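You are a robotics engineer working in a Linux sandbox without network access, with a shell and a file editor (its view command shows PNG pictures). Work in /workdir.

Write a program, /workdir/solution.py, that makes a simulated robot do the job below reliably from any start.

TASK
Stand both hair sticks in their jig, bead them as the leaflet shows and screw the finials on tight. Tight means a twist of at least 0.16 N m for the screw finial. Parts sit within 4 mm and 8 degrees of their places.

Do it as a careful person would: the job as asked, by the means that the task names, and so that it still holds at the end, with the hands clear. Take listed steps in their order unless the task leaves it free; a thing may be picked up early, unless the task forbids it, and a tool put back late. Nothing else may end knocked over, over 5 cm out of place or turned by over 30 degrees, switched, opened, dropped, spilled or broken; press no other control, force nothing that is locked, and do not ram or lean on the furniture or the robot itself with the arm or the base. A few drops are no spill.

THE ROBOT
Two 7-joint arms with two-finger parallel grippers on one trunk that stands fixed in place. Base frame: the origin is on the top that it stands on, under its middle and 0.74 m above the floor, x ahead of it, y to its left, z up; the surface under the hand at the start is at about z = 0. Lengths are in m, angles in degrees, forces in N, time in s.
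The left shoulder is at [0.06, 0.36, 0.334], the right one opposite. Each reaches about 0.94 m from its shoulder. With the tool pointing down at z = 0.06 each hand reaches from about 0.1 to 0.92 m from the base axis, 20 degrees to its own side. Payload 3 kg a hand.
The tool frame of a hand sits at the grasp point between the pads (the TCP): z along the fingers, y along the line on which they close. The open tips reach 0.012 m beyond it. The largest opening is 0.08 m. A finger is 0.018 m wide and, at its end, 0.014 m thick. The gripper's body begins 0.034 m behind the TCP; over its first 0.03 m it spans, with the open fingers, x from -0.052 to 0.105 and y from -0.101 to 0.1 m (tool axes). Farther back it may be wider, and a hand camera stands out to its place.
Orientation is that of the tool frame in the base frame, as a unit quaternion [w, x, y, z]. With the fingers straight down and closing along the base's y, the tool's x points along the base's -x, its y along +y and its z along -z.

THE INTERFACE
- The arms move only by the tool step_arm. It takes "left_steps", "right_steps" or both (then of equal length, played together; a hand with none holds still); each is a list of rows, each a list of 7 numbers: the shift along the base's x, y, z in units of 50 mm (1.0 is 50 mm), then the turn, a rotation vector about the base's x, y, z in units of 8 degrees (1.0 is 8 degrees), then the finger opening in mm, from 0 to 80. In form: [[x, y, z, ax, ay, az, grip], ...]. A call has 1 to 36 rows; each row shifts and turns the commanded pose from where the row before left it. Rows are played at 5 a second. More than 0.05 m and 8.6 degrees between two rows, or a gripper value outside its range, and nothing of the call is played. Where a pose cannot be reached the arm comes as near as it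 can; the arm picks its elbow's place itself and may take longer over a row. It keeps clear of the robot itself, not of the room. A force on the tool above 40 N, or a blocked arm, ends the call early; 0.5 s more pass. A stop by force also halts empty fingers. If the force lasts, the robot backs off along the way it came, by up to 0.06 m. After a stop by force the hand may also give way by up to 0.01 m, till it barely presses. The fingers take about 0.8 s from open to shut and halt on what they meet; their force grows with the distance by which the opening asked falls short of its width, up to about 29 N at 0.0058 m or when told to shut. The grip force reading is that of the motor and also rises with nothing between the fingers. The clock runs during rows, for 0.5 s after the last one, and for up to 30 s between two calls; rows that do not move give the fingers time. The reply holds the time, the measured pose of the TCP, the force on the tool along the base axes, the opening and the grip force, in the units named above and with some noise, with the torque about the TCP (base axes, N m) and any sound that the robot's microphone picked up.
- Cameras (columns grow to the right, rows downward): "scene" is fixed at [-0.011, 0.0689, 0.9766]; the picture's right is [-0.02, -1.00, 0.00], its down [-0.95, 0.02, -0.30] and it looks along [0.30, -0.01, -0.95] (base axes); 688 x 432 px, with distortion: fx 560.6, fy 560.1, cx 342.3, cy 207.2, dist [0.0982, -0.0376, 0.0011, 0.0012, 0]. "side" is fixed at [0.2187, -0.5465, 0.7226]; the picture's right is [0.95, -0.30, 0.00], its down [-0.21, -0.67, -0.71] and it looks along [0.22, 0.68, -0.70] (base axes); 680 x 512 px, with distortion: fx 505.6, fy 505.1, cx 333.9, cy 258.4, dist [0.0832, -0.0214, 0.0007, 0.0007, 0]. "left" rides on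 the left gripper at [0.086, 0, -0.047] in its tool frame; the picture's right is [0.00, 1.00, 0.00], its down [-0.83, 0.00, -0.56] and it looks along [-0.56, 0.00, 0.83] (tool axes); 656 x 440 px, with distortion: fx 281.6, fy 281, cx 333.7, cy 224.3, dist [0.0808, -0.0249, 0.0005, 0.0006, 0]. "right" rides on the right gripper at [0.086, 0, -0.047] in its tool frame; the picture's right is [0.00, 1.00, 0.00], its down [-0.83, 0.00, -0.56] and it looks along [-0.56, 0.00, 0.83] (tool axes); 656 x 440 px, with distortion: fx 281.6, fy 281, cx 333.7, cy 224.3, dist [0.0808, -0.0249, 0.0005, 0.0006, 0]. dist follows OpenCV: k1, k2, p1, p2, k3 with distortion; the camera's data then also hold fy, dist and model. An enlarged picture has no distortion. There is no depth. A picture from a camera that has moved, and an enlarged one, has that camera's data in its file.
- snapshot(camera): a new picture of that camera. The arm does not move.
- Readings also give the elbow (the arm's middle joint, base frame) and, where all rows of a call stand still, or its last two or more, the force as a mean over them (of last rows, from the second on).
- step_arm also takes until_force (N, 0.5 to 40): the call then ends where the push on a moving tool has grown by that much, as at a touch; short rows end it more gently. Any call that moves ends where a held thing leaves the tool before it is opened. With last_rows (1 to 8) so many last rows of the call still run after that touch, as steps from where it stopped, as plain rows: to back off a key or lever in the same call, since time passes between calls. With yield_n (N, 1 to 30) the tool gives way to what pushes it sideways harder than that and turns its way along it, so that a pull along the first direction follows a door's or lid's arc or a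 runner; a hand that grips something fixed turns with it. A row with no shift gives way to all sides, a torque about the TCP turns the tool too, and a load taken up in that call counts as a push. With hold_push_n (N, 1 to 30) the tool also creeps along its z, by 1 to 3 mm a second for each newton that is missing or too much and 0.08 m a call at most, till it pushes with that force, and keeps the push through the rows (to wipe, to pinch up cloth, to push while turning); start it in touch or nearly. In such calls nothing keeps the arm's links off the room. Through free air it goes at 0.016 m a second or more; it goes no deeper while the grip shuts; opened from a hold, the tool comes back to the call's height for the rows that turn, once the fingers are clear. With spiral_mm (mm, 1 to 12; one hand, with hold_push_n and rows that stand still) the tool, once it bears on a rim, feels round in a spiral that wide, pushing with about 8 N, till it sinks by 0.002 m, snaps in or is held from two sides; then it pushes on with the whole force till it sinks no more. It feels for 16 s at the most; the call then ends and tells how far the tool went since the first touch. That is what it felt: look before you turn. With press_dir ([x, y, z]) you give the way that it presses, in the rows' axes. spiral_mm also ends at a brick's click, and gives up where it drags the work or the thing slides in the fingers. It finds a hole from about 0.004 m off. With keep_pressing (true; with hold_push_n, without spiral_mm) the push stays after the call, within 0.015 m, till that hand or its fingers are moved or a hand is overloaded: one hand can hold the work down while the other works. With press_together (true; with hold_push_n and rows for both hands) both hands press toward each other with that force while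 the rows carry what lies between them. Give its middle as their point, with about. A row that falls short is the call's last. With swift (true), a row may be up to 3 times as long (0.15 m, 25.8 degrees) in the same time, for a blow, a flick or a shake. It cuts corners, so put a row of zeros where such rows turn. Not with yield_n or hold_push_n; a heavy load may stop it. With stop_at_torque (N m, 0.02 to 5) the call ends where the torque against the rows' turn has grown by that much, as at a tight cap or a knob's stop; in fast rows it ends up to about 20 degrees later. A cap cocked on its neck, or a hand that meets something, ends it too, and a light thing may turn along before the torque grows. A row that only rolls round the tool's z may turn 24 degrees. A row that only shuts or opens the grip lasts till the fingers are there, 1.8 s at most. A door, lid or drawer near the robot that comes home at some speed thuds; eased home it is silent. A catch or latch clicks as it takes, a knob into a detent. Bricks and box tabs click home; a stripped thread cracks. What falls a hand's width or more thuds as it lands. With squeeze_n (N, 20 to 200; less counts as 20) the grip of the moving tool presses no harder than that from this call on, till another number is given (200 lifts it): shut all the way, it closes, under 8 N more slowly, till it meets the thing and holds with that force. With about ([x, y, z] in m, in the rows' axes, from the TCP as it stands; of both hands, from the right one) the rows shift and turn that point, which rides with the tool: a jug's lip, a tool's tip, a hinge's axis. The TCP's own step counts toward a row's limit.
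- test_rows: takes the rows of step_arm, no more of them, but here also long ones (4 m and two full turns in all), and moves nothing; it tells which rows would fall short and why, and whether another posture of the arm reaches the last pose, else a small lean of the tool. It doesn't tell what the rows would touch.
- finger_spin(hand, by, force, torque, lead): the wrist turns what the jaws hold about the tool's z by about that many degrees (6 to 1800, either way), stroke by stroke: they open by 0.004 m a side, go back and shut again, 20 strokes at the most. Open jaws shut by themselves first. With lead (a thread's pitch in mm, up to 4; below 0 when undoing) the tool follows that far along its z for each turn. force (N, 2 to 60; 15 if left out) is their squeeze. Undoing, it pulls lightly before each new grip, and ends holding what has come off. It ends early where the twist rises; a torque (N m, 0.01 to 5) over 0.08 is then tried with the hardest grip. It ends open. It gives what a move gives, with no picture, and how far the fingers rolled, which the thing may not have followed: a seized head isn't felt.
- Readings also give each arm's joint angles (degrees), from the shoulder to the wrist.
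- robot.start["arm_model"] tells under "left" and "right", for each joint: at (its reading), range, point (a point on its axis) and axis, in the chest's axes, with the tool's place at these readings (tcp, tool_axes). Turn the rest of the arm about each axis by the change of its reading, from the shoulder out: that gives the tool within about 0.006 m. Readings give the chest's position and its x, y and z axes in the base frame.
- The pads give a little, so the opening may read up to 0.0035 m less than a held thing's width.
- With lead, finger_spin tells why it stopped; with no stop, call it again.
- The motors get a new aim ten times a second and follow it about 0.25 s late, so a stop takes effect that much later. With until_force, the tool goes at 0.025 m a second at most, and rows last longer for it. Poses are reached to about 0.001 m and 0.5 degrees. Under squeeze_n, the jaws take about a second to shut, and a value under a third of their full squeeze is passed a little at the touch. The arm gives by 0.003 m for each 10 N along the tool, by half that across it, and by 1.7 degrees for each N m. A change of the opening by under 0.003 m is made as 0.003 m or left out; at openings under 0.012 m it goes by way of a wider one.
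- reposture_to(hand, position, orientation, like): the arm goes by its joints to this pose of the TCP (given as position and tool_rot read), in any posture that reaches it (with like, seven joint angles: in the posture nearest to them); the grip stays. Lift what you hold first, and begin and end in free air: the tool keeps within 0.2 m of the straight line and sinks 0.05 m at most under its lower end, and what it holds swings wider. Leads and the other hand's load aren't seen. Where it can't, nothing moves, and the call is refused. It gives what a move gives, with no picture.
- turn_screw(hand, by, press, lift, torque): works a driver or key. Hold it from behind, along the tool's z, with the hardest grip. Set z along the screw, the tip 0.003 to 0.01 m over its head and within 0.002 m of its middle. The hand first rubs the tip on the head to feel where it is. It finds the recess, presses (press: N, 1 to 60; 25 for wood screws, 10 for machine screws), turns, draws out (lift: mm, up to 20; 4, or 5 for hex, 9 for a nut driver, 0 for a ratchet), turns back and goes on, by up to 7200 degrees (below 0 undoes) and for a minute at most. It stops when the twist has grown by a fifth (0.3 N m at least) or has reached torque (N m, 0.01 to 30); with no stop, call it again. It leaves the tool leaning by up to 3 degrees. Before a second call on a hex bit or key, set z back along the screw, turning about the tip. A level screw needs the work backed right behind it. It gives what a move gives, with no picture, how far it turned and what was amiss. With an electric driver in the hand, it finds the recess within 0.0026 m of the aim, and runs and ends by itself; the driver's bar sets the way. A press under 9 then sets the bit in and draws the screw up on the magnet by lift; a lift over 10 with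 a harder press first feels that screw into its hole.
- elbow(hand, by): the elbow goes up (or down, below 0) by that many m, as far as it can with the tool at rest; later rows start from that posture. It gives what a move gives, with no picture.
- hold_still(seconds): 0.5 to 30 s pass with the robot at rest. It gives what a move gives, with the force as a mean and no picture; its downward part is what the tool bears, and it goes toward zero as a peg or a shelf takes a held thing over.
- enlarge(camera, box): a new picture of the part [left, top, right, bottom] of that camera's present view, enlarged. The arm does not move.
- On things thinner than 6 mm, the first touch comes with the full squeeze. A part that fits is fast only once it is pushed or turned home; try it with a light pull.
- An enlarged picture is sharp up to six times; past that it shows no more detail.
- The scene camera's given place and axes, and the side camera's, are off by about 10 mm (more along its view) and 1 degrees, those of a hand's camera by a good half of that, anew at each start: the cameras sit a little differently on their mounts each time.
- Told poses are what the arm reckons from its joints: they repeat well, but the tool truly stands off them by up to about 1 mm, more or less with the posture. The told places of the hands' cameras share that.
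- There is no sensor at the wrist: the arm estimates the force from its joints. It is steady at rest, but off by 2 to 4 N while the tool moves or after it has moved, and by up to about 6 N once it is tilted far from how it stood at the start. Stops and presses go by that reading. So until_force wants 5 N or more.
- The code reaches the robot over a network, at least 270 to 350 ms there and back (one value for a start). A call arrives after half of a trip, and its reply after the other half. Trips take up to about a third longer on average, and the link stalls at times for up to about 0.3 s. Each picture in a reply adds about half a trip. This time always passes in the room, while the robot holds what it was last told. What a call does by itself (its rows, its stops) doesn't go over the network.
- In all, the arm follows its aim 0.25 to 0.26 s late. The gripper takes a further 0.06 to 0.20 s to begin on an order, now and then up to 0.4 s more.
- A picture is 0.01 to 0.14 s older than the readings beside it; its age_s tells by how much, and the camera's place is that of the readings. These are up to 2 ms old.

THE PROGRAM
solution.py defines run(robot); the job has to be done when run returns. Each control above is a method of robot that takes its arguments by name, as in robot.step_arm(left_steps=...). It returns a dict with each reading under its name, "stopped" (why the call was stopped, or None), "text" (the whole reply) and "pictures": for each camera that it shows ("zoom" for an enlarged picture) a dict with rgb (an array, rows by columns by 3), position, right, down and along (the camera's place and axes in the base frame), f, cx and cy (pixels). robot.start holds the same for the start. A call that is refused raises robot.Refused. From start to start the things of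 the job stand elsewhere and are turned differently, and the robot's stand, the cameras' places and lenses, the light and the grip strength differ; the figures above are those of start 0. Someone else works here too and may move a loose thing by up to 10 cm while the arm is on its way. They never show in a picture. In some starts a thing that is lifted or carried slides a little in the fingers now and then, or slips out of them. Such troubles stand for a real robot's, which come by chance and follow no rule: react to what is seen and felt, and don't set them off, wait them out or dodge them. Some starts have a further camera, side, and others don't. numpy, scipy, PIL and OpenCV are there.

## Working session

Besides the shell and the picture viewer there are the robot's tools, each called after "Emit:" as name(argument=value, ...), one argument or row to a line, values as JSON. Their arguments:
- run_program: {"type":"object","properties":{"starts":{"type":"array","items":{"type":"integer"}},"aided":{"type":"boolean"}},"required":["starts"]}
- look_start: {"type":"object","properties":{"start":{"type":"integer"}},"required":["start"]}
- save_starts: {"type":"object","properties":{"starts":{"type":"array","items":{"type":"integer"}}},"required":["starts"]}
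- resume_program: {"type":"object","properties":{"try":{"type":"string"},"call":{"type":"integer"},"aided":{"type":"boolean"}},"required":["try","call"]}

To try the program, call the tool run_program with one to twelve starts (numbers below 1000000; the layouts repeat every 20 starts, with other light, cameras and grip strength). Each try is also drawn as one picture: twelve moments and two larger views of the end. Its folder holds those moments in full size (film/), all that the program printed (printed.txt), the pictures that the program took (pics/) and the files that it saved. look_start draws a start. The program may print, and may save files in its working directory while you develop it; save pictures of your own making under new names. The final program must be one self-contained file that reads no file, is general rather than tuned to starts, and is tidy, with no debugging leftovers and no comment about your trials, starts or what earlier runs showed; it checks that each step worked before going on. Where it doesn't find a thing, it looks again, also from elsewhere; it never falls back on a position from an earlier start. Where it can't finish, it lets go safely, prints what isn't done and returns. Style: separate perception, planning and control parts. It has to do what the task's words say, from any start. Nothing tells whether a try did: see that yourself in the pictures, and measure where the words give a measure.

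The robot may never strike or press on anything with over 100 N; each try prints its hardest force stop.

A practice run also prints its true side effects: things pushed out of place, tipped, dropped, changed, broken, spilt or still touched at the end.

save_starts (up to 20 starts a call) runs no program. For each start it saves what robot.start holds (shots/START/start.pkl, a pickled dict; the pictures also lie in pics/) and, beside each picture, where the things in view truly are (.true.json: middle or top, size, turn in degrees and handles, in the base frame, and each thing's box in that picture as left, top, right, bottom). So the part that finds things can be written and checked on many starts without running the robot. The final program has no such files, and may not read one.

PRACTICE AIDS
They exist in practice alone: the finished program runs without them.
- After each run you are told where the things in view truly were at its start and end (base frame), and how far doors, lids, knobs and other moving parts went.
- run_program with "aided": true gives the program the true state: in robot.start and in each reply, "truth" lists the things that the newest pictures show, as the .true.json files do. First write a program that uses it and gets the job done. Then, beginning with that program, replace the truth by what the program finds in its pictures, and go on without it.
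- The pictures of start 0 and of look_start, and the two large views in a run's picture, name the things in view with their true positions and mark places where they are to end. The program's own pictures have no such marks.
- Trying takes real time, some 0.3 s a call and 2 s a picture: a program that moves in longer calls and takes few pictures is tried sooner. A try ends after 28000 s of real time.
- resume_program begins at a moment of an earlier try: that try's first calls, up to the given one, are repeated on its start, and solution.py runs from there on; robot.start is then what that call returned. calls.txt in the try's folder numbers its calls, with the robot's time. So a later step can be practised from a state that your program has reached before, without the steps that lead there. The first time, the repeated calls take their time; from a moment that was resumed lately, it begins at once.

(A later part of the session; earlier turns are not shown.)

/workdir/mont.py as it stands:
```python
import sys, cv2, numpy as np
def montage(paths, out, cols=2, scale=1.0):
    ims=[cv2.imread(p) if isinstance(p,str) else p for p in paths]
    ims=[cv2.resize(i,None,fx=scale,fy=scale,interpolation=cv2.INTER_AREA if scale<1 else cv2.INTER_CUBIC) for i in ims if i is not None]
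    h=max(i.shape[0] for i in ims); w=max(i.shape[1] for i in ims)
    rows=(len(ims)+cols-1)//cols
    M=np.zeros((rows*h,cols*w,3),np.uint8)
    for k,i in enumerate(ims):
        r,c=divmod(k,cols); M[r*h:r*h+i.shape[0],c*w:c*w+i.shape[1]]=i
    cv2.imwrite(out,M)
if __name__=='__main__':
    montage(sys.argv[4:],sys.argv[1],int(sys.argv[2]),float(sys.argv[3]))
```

View /workdir/tmp/m0.png

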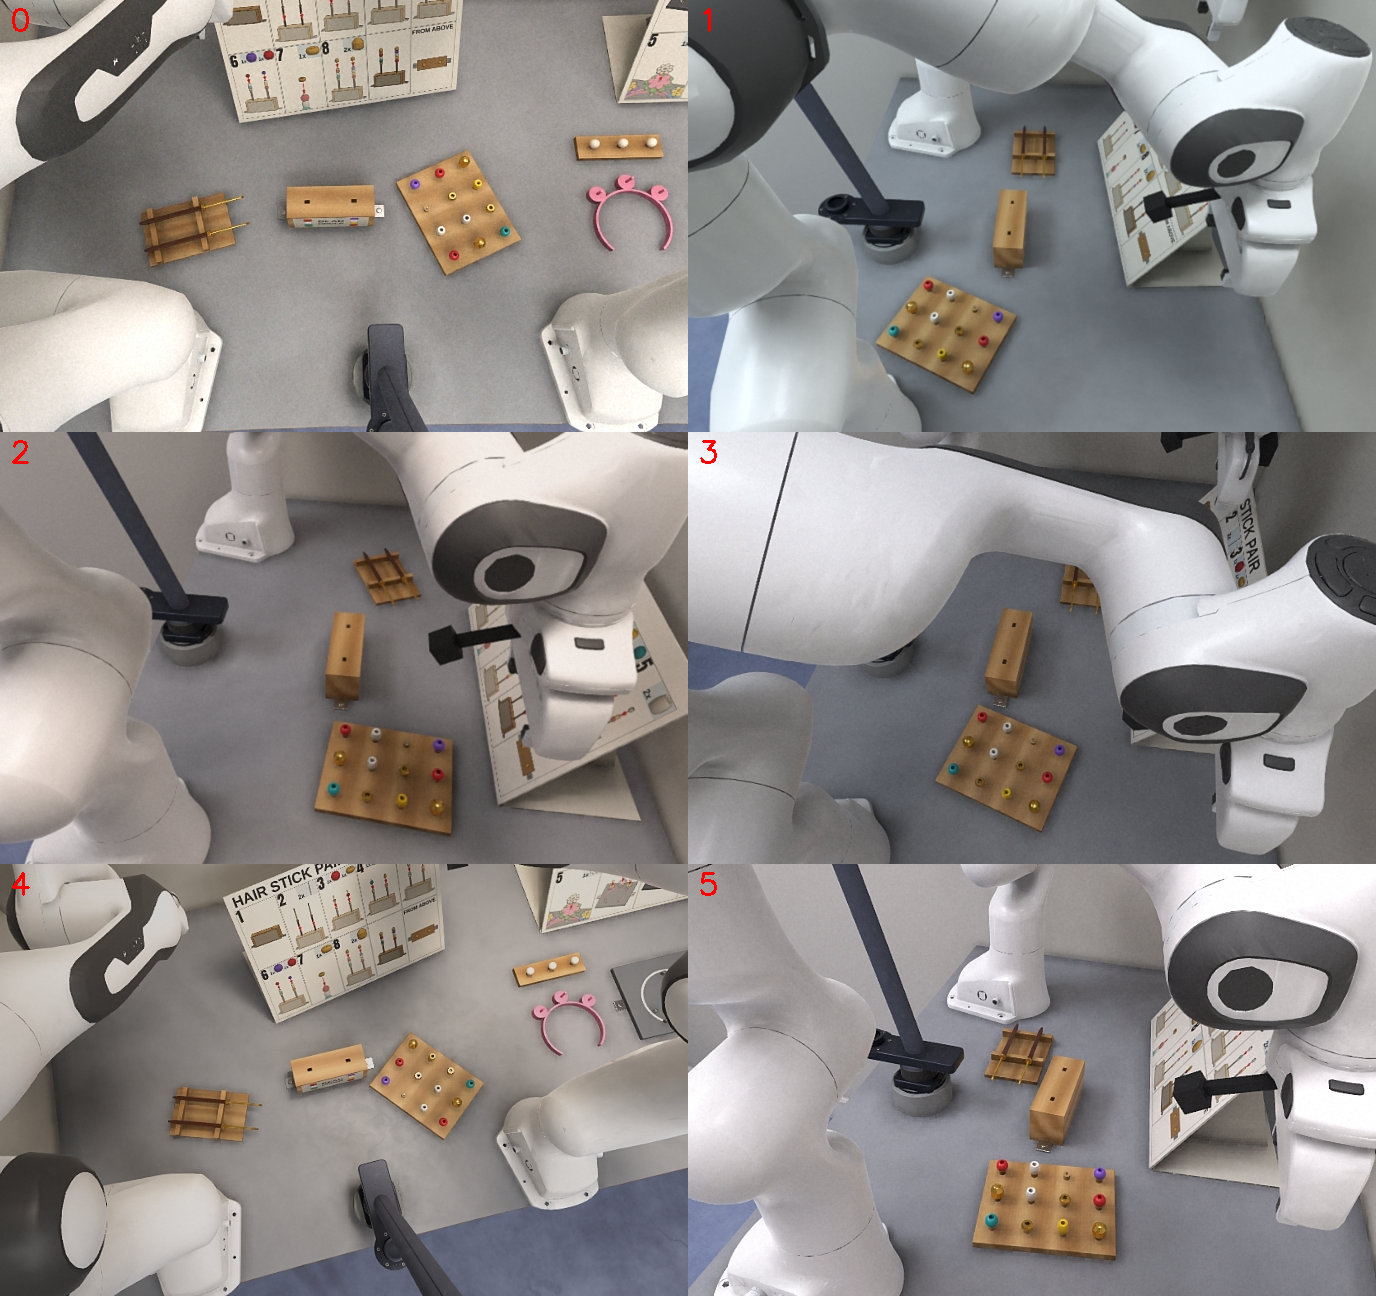

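View /workdir/tmp/m1.png

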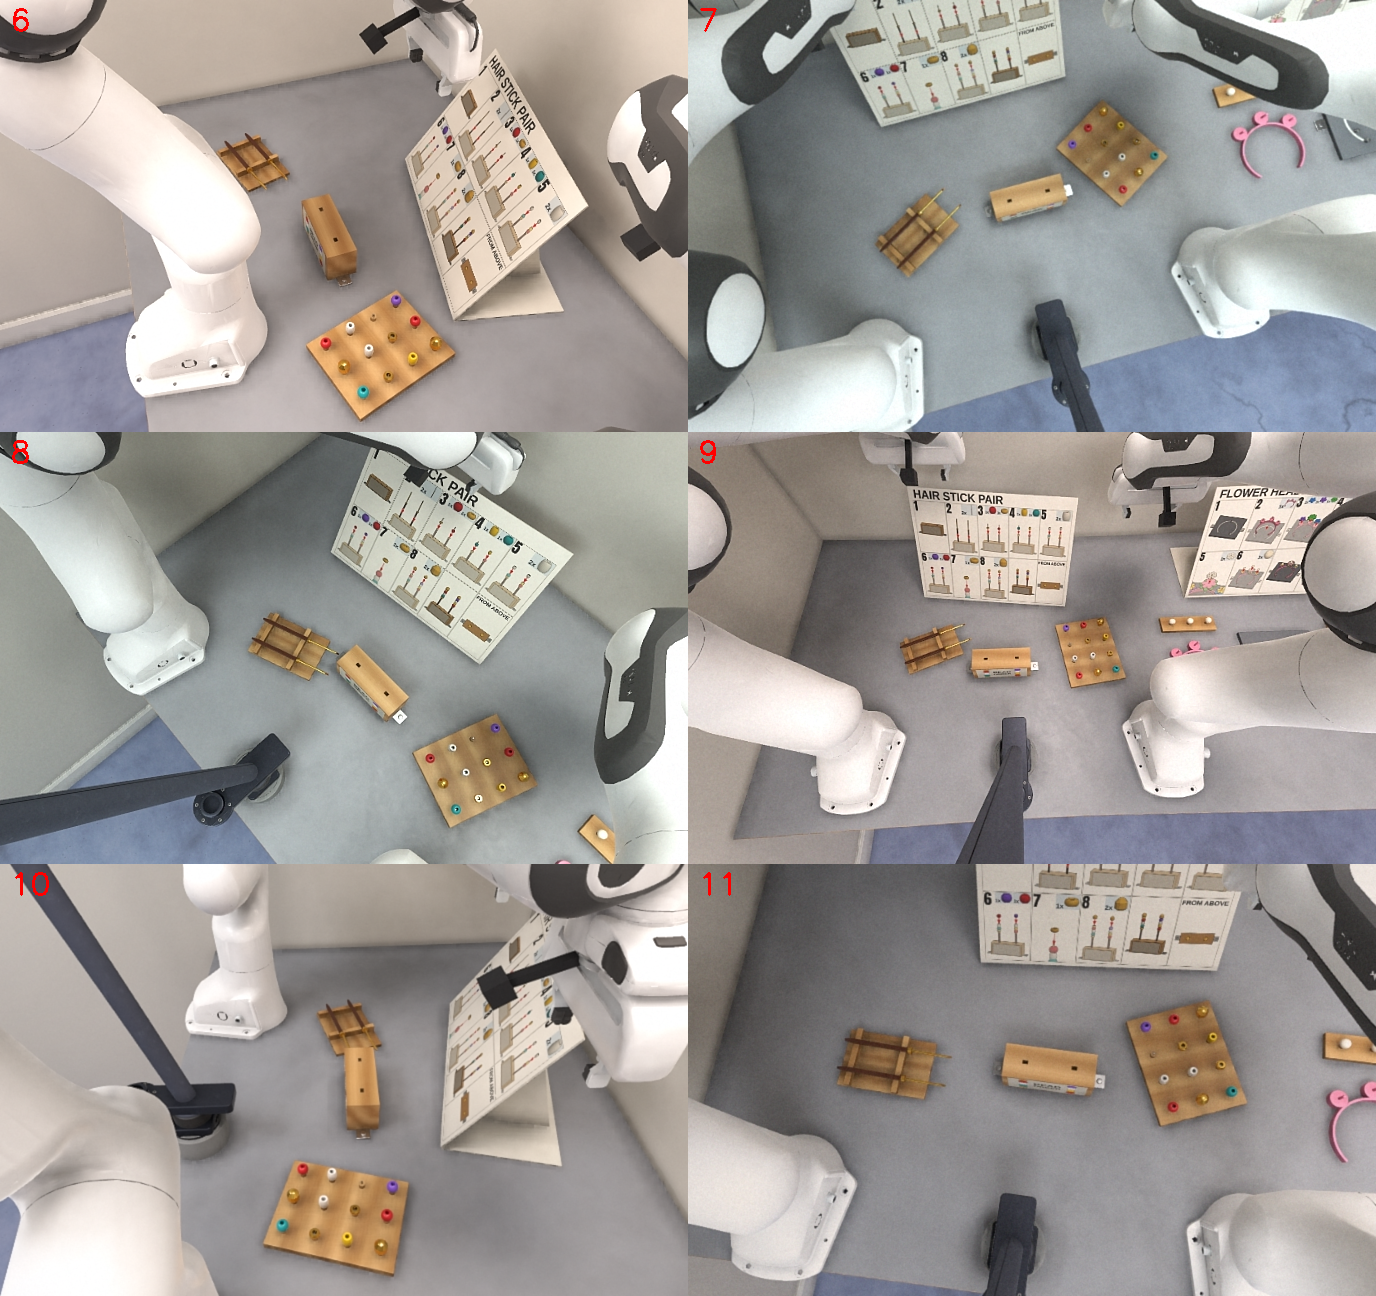

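View /workdir/tmp/m2.png

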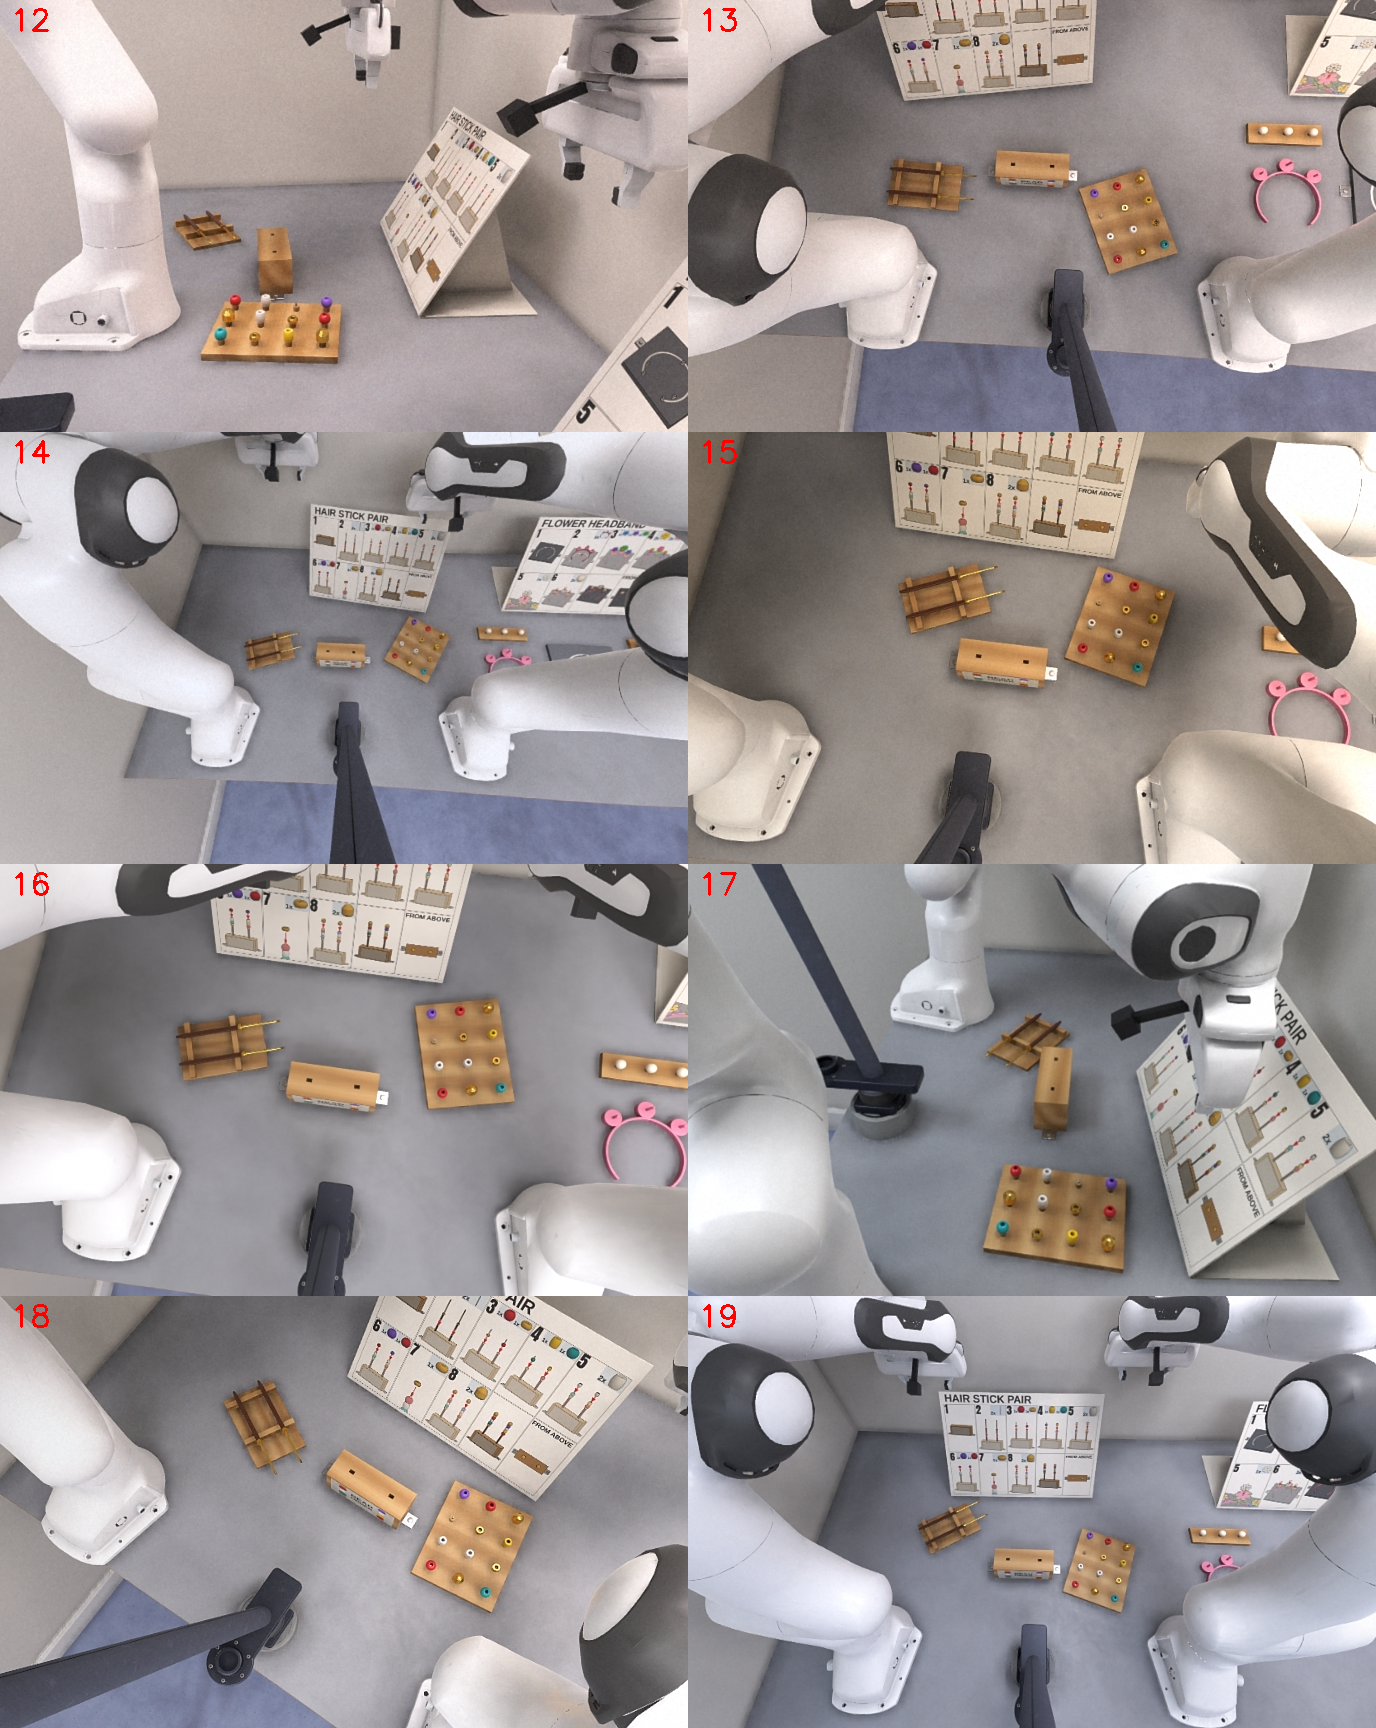

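```bash
cd /workdir; python3 - <<'E'
import json,glob
for s in range(20):
    T={}
    for f in glob.glob(f'shots/{s}/pics/*.true.json'):
        for t in json.load(open(f))['things']:
            T[(t['name'],tuple(t['centre']))]=t
    print(s, '; '.join(f"{t['name']} {t['centre']} {t['yaw']}" for t in sorted(T.values(),key=lambda t:t['name']) if 'bead'!=t['name'][-4:] and 'finial' not in t['name']), len(T))
E
```

```text
0 bead board [0.281, -0.147, 0.013] -66.0; hair stick [0.238, 0.312, 0.025] 15.0; hair stick [0.287, 0.324, 0.025] 15.0; leaflet [0.59, 0.056, 0.133] -81.0; stick rest [0.258, 0.334, 0.011] -75.0 16
1 hair stick [0.244, 0.275, 0.025] 1.0; hair stick [0.294, 0.276, 0.025] 1.0; leaflet [0.537, 0.141, 0.133] -85.0; snap pearl [0.347, -0.45, 0.027] 90.0; snap pearl [0.347, -0.5, 0.027] 90.0 16
2 bead board [0.365, -0.229, 0.013] -95.0; hair stick [0.333, 0.215, 0.025] 23.0; hair stick [0.379, 0.234, 0.025] 23.0; leaflet [0.617, -0.049, 0.133] -89.0; snap pearl [0.397, -0.5, 0.027] 90.0 16
3 hair stick [0.326, 0.241, 0.025] 2.0; hair stick [0.376, 0.243, 0.025] 2.0; leaflet [0.55, 0.121, 0.133] -85.0; snap pearl [0.347, -0.45, 0.027] 90.0; stick rest [0.351, 0.259, 0.011] -88.0 16
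4 hair stick [0.229, 0.286, 0.025] -19.0; hair stick [0.276, 0.269, 0.025] -19.0; leaflet [0.558, -0.069, 0.133] -78.0; snap pearl [0.397, -0.45, 0.027] 90.0; stick rest [0.258, 0.293, 0.011] -109.0 16
5 hair stick [0.103, 0.145, 0.025] 3.0; hair stick [0.153, 0.148, 0.025] 3.0; leaflet [0.471, 0.162, 0.133] -83.0; snap pearl [0.347, -0.45, 0.027] 90.0; snap pearl [0.347, -0.5, 0.027] 90.0 16
6 hair stick [0.186, 0.739, 0.025] 15.0; hair stick [0.235, 0.751, 0.025] 15.0; leaflet [0.572, 0.434, 0.133] -103.0; snap pearl [0.397, 0.0, 0.027] 90.0; snap pearl [0.397, -0.05, 0.027] 90.0 16
7 bead board [0.34, -0.222, 0.013] -58.0; hair stick [0.264, 0.199, 0.025] 31.0; hair stick [0.306, 0.225, 0.025] 31.0; leaflet [0.627, 0.039, 0.133] -89.0; snap pearl [0.397, -0.5, 0.027] 90.0 16
8 hair stick [0.201, 0.141, 0.025] 21.0; hair stick [0.248, 0.159, 0.025] 21.0; leaflet [0.559, 0.078, 0.133] -83.0; snap pearl [0.397, -0.5, 0.027] 90.0; snap pearl [0.397, -0.55, 0.027] 90.0 16
9 hair stick [0.281, 0.2, 0.025] 21.0; hair stick [0.327, 0.219, 0.025] 21.0; leaflet [0.54, 0.041, 0.133] -96.0; snap pearl [0.347, -0.45, 0.027] 90.0; snap pearl [0.347, -0.5, 0.027] 90.0 16
10 hair stick [0.249, 0.265, 0.025] 17.0; hair stick [0.297, 0.279, 0.025] 17.0; leaflet [0.553, 0.142, 0.133] -102.0; snap pearl [0.397, -0.4, 0.027] 90.0; stick rest [0.268, 0.288, 0.011] -73.0 16
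11 bead board [0.337, -0.247, 0.013] -67.0; hair stick [0.241, 0.24, 0.025] -2.0; hair stick [0.291, 0.238, 0.025] -2.0; leaflet [0.59, -0.074, 0.133] -85.0; snap pearl [0.397, -0.5, 0.027] 90.0 16
12 bead board [0.28, 0.279, 0.013] -101.0; hair stick [0.134, 0.677, 0.025] 21.0; hair stick [0.18, 0.695, 0.025] 21.0; leaflet [0.614, 0.496, 0.133] -94.0; leaflet [0.584, -0.275, 0.133] -90.0 16
13 hair stick [0.22, 0.291, 0.025] -2.0; hair stick [0.27, 0.289, 0.025] -2.0; leaflet [0.563, 0.18, 0.133] -81.0; stick rest [0.246, 0.307, 0.011] -92.0 15
14 bead board [0.283, -0.221, 0.013] -119.0; hair stick [0.237, 0.242, 0.025] 18.0; hair stick [0.285, 0.258, 0.025] 18.0; leaflet [0.545, -0.064, 0.133] -97.0; snap pearl [0.347, -0.45, 0.027] 90.0 16
15 bead board [0.34, -0.221, 0.013] -103.0; hair stick [0.337, 0.079, 0.025] 23.0; hair stick [0.383, 0.099, 0.025] 23.0; leaflet [0.573, 0.007, 0.133] -92.0; snap pearl [0.347, -0.5, 0.027] 90.0 16
16 bead board [0.335, -0.188, 0.013] -76.0; hair stick [0.267, 0.213, 0.025] 18.0; hair stick [0.315, 0.229, 0.025] 18.0; leaflet [0.558, 0.072, 0.133] -90.0; snap pearl [0.347, -0.45, 0.027] 90.0 16
17 bead board [0.312, -0.165, 0.013] -93.0; hair stick [0.194, 0.242, 0.025] -30.0; hair stick [0.237, 0.217, 0.025] -30.0; leaflet [0.557, -0.021, 0.133] -83.0; snap pearl [0.397, -0.4, 0.027] 90.0 16
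18 bead board [0.307, -0.22, 0.013] -83.0; hair stick [0.263, 0.217, 0.025] -29.0; hair stick [0.307, 0.192, 0.025] -29.0; leaflet [0.547, -0.07, 0.133] -93.0; stick rest [0.293, 0.219, 0.011] -119.0 16
19 hair stick [0.335, 0.218, 0.025] 32.0; hair stick [0.378, 0.244, 0.025] 32.0; leaflet [0.552, 0.048, 0.133] -89.0; snap pearl [0.347, -0.45, 0.027] 90.0; stick rest [0.347, 0.246, 0.011] -58.0 16
```

```bash
cd /workdir; cat > solution.py <<'E'
import numpy as np, time
from scipy.spatial.transform import Rotation as Rot
def quat2R(q): return Rot.from_quat([q[1],q[2],q[3],q[0]]).as_matrix()
def run(robot):
    st=dict(robot.start)
    def move(hand,p,R,grip=80):
        nonlocal st
        p0=np.array(st[hand+'_position']); R0=quat2R(st[hand+'_tool_rot'])
        d=np.array(p)-p0; rv=np.degrees(Rot.from_matrix(R@R0.T).as_rotvec())
        n=int(max(1,np.ceil(np.linalg.norm(d)/0.03),np.ceil(np.linalg.norm(rv)/7)))
        row=list(d/n/0.05)+list(rv/n/8)+[grip]
        t=time.time()
        r=robot.step_arm(**{hand+'_steps':[row]*n})
        print(time.time()-t, r['text'], list(r.get('pictures',{}).keys()), list(r.keys()))
        st.update(r)
    def yaw(a): return Rot.from_euler('z',a,degrees=True).as_matrix()@np.diag([-1.,1,-1])
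    def zoom(c,b):
        t=time.time()
        r=robot.enlarge(camera=c,box=b); p=r['pictures']['zoom']
        print(time.time()-t, r['text'],{k:(v if k!='rgb' else v.shape) for k,v in p.items()})
    zoom('scene',[270,170,400,245])
    zoom('scene',[130,180,260,275])
    zoom('scene',[390,140,530,280])
    move('right',[0.36,0.0,0.33],yaw(0))
    robot.snapshot(camera='right')
    zoom('right',[100,150,330,330])
    zoom('right',[280,150,510,330])
    zoom('right',[440,150,650,330])
    move('right',[0.30,-0.15,0.10],yaw(0))
    robot.snapshot(camera='right')
    zoom('right',[220,100,440,250])
    move('right',[0.29,0.09,0.16],yaw(0))
    robot.snapshot(camera='right')
    move('right',[0.30,-0.25,0.30],yaw(0))
    move('left',[0.30,0.31,0.12],yaw(0))
    robot.snapshot(camera='left')
    zoom('left',[130,60,330,200])
    zoom('left',[330,60,530,200])
E
```

```text
(no output)
```

Emit:
run_program(
  starts=[0],
  aided=true,
)

```text
start 0: the program ran to its end; ended at 21 s after 18 calls; force stops 0; side effects: none; picture: runs/003_start0/film.png
truly, at the start (base frame, m): hair stick middle [0.238, 0.312, 0.025], turned 15.0 degrees; spacer bead middle [0.303, -0.137, 0.024], turned -66.0 degrees; round bead middle [0.236, -0.222, 0.028], turned -66.0 degrees; barrel bead middle [0.239, -0.111, 0.028], turned -66.0 degrees; round bead middle [0.347, -0.117, 0.028], turned -66.0 degrees; spacer bead middle [0.279, -0.202, 0.024], turned -66.0 degrees; hair stick middle [0.287, 0.324, 0.025], turned 15.0 degrees; round bead middle [0.195, -0.131, 0.028], turned -66.0 degrees; barrel bead middle [0.323, -0.183, 0.028], turned -66.0 degrees; barrel bead middle [0.259, -0.157, 0.028], turned -66.0 degrees; round bead middle [0.326, -0.072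, 0.028], turned -66.0 degrees; screw finial middle [0.215, -0.176, 0.03], turned 114.0 degrees; screw finial middle [0.367, -0.163, 0.03], turned 114.0 degrees; leaflet middle [0.59, 0.056, 0.133], turned -81.0 degrees; stick rest middle [0.258, 0.334, 0.011], turned -75.0 degrees; bead board middle [0.281, -0.147, 0.013], turned -66.0 degrees
truly, at the end (base frame, m): hair stick middle [0.238, 0.312, 0.025], turned 15.0 degrees; spacer bead middle [0.303, -0.137, 0.024], turned -66.0 degrees; round bead middle [0.236, -0.222, 0.028], turned -66.0 degrees; barrel bead middle [0.239, -0.111, 0.028], turned -66.0 degrees; round bead middle [0.347, -0.117, 0.028], turned -66.0 degrees; spacer bead middle [0.279, -0.202, 0.024], turned -66.0 degrees; hair stick middle [0.287, 0.324, 0.025], turned 15.0 degrees; round bead middle [0.195, -0.131, 0.028], turned -66.0 degrees; barrel bead middle [0.323, -0.183, 0.028], turned -66.0 degrees; barrel bead middle [0.259, -0.157, 0.028], turned -66.0 degrees; round bead middle [0.326, -0.072, 0.028], turned -66.0 degrees; screw finial middle [0.215, -0.176, 0.03], turned 114.0 degrees; screw finial middle [0.367, -0.163, 0.03], turned 114.0 degrees; stick rest middle [0.258, 0.334, 0.011], turned -75.0 degrees; bead board middle [0.281, -0.147, 0.013], turned -66.0 degrees; snap pearl middle [0.397, -0.4, 0.027], turned 90.0 degrees
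'text', 'time', 'left_position', 'left_tool_rot', 'left_wrist_force', 'left_moment', 'left_grip_width', 'left_grasp_force', 'left_joint angles', 'left_elbow', 'right_position', 'right_tool_rot', 'right_wrist_force', 'right_moment', 'right_grip_width', 'right_grasp_force', 'right_joint angles', 'right_elbow', "right joints allow a turn about the tool's z of", 'chest position', 'chest axes', 'truth', 'pictures']
2.3008174896240234 time: 19.2
left_position: [0.3142, 0.308, 0.1467]
left_tool_rot: [0.0, 0.0, 1.0, 0.0]
left_wrist_force: [-1.7, -0.4, 0.8]
left_moment: [-0.24, -0.16, -0.13]
left_grip_width: 0.08
left_grasp_force: 0.1
left_joint angles: [-43.9, -82.8, 82.5, 173.8, 81.7, 83.6, -37.7]
left_elbow: [-0.1078, 0.0849, 0.3841]
left hand out of reach, approached as far as the arm can: row 9 (row 9: joint 4 at its end (1 is at the shoulder); short by 0.029 m and 0.0 degrees)
right_position: [0.3002, -0.2507, 0.2986]
right_tool_rot: [0.0, 0.0, 1.0, 0.0]
right_wrist_force: [0.0, 0.1, -1.6]
right_moment: [-0.12, 0.17, -0.18]
right_grip_width: 0.08
right_grasp_force: 0.0
right_joint angles: [25.9, -54.4, -1.5, 168.2, -1.3, 66.2, 25.6]
right_elbow: [-0.127, -0.4531, 0.5847]
left joints allow a turn about the tool's z of: [170.0, -10.0]
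chest position: [0.0001, -0.0002, 0.334]
chest axes: [[1.0, 0.0, 0.0], [0.0, 1.0, 0.0], [0.0, 0.0, 1.0]] [] ['stopped', 'text', 'time', 'left_position', 'left_tool_rot', 'left_wrist_force', 'left_moment', 'left_grip_width', 'left_grasp_force', 'left_joint angles', 'left_elbow', 'left hand out of reach, approached as far as the arm can', 'right_position', 'right_tool_rot', 'right_wrist_force', 'right_moment', 'right_grip_width', 'right_grasp_force', 'right_joint angles', 'right_elbow', "left joints allow a turn about the tool's z of", 'chest position', 'chest axes', 'truth', 'pictures']
0.8668444156646729 3.23 times; it has an f, cx and cy of its own {'position': array([0.2292, 0.3077, 0.1946]), 'right': array([-1.2e-03,  1.0e+00,  6.0e-04]), 'down': array([8.274e-01, 7.000e-04, 5.616e-01]), 'along': array([ 0.5616,  0.0012, -0.8274]), 'f': 910.0, 'cx': 652.5, 'cy': 520.2, 'age_s': 0.093, 'rgb': (444, 656, 3)}
0.8470439910888672 3.23 times; it has an f, cx and cy of its own {'position': array([0.2292, 0.3077, 0.1946]), 'right': array([-1.2e-03,  1.0e+00,  7.0e-04]), 'down': array([8.273e-01, 6.000e-04, 5.617e-01]), 'along': array([ 0.5617,  0.0013, -0.8273]), 'f': 910.0, 'cx': 27.0, 'cy': 520.2, 'age_s': 0.1, 'rgb': (444, 656, 3)}
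```

```bash
cd /workdir; ls -R runs/003_start0; cat runs/003_start0/calls.txt; cut -c1-300 runs/003_start0/printed.txt | grep -v "^left_\|^right_\|^chest"; cd runs/003_start0/pics; python3 /workdir/mont.py /workdir/tmp/m.png 2 1 $(ls *.png | grep -v ^000 | head -6);  python3 /workdir/mont.py /workdir/tmp/m2.png 2 1 $(ls *.png | grep -v ^000 | tail -n +7)
```

```text
runs/003_start0:
calls.txt
film
film.png
pics
printed.txt
solution.py

runs/003_start0/film:
00_0s.png
01_0s.png
02_5s.png
03_5s.png
04_5s.png
05_12s.png
06_12s.png
07_19s.png
08_19s.png
09_19s.png
10_21s.png
11_21s.png

runs/003_start0/pics:
000_left.json
000_left.png
000_right.json
000_right.png
000_scene.json
000_scene.png
000_side.json
000_side.png
001_zoom.json
001_zoom.png
002_zoom.json
002_zoom.png
003_zoom.json
003_zoom.png
005_right.json
005_right.png
006_zoom.json
006_zoom.png
007_zoom.json
007_zoom.png
008_zoom.json
008_zoom.png
011_right.json
011_right.png
012_zoom.json
012_zoom.png
015_right.json
015_right.png
019_left.json
019_left.png
020_zoom.json
020_zoom.png
021_zoom.json
021_zoom.png
1 0.2 s enlarge
2 0.7 s enlarge
3 1.1 s enlarge
4 3.7 s step_arm
5 4.0 s snapshot
6 4.4 s enlarge
7 4.9 s enlarge
8 5.3 s enlarge
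9 8.3 s step_arm
10 8.6 s snapshot
11 9.0 s enlarge
12 11.7 s step_arm
13 12.0 s snapshot
14 15.6 s step_arm
15 19.2 s step_arm
16 19.6 s snapshot
17 20.1 s enlarge
18 20.5 s enlarge
1.0710077285766602 5.30 times; it has an f, cx and cy of its own {'position': array([-0.011 ,  0.0689,  0.9766]), 'right': array([-0.0194, -0.9998,  0.    ]), 'down': array([-0.9522,  0.0184, -0.3049]), 'along': array([ 0.3048, -0.0059, -0.9524]), 'f': 2970.7, 'cx': 382.7, 'cy': 215.0, 'age_s': 0.10
0.9545931816101074 4.57 times; it has an f, cx and cy of its own {'position': array([-0.011 ,  0.0689,  0.9766]), 'right': array([-0.0194, -0.9998,  0.    ]), 'down': array([-0.9522,  0.0184, -0.3049]), 'along': array([ 0.3048, -0.0059, -0.9524]), 'f': 2560.9, 'cx': 1010.4, 'cy': 124.1, 'age_s': 0.0
0.9234611988067627 3.10 times; it has an f, cx and cy of its own {'position': array([-0.011 ,  0.0689,  0.9766]), 'right': array([-0.0194, -0.9998,  0.    ]), 'down': array([-0.9522,  0.0184, -0.3049]), 'along': array([ 0.3048, -0.0059, -0.9524]), 'f': 1737.4, 'cx': -17.4, 'cy': 208.0, 'age_s': 0.10
1.4950027465820312 time: 3.7
right joints allow a turn about the tool's z of: [70.0, -260.0]
0.8206057548522949 2.48 times; it has an f, cx and cy of its own {'position': array([ 0.2744, -0.0007,  0.378 ]), 'right': array([-8.e-04,  1.e+00,  8.e-04]), 'down': array([8.271e-01, 2.000e-04, 5.622e-01]), 'along': array([ 0.5622,  0.0012, -0.8271]), 'f': 698.8, 'cx': 611.3, 'cy': 183.8, 'age_s':
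0.7478196620941162 2.49 times; it has an f, cx and cy of its own {'position': array([ 0.2744, -0.0007,  0.3779]), 'right': array([-9.e-04,  1.e+00,  7.e-04]), 'down': array([8.270e-01, 3.000e-04, 5.622e-01]), 'along': array([ 0.5622,  0.0012, -0.827 ]), 'f': 700.6, 'cx': 181.1, 'cy': 183.7, 'age_s':
0.9039077758789062 2.51 times; it has an f, cx and cy of its own {'position': array([ 0.2744, -0.0007,  0.3779]), 'right': array([-9.e-04,  1.e+00,  7.e-04]), 'down': array([8.270e-01, 3.000e-04, 5.622e-01]), 'along': array([ 0.5622,  0.0011, -0.827 ]), 'f': 705.9, 'cx': -151.3, 'cy': 183.7, 'age_s'
1.7283499240875244 time: 8.3
right joints allow a turn about the tool's z of: [80.0, -260.0]
0.8886449337005615 2.99 times; it has an f, cx and cy of its own {'position': array([ 0.2148, -0.1496,  0.1481]), 'right': array([-5.e-04,  1.e+00,  7.e-04]), 'down': array([0.8269, 0.    , 0.5623]), 'along': array([ 5.623e-01,  8.000e-04, -8.269e-01]), 'f': 840.9, 'cx': 338.8, 'cy': 366.8, 'age_s':
1.563828706741333 time: 11.7
right joints allow a turn about the tool's z of: [50.0, -310.0]
1.8783245086669922 time: 15.6
right joints allow a turn about the tool's z of: [140.0, -290.0]
2.3008174896240234 time: 19.2
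left hand out of reach, approached as far as the arm can: row 9 (row 9: joint 4 at its end (1 is at the shoulder); short by 0.029 m and 0.0 degrees)
left joints allow a turn about the tool's z of: [170.0, -10.0]
0.8668444156646729 3.23 times; it has an f, cx and cy of its own {'position': array([0.2292, 0.3077, 0.1946]), 'right': array([-1.2e-03,  1.0e+00,  6.0e-04]), 'down': array([8.274e-01, 7.000e-04, 5.616e-01]), 'along': array([ 0.5616,  0.0012, -0.8274]), 'f': 910.0, 'cx': 652.5, 'cy': 520.2, 'age_s':
0.8470439910888672 3.23 times; it has an f, cx and cy of its own {'position': array([0.2292, 0.3077, 0.1946]), 'right': array([-1.2e-03,  1.0e+00,  7.0e-04]), 'down': array([8.273e-01, 6.000e-04, 5.617e-01]), 'along': array([ 0.5617,  0.0013, -0.8273]), 'f': 910.0, 'cx': 27.0, 'cy': 520.2, 'age_s': 
```

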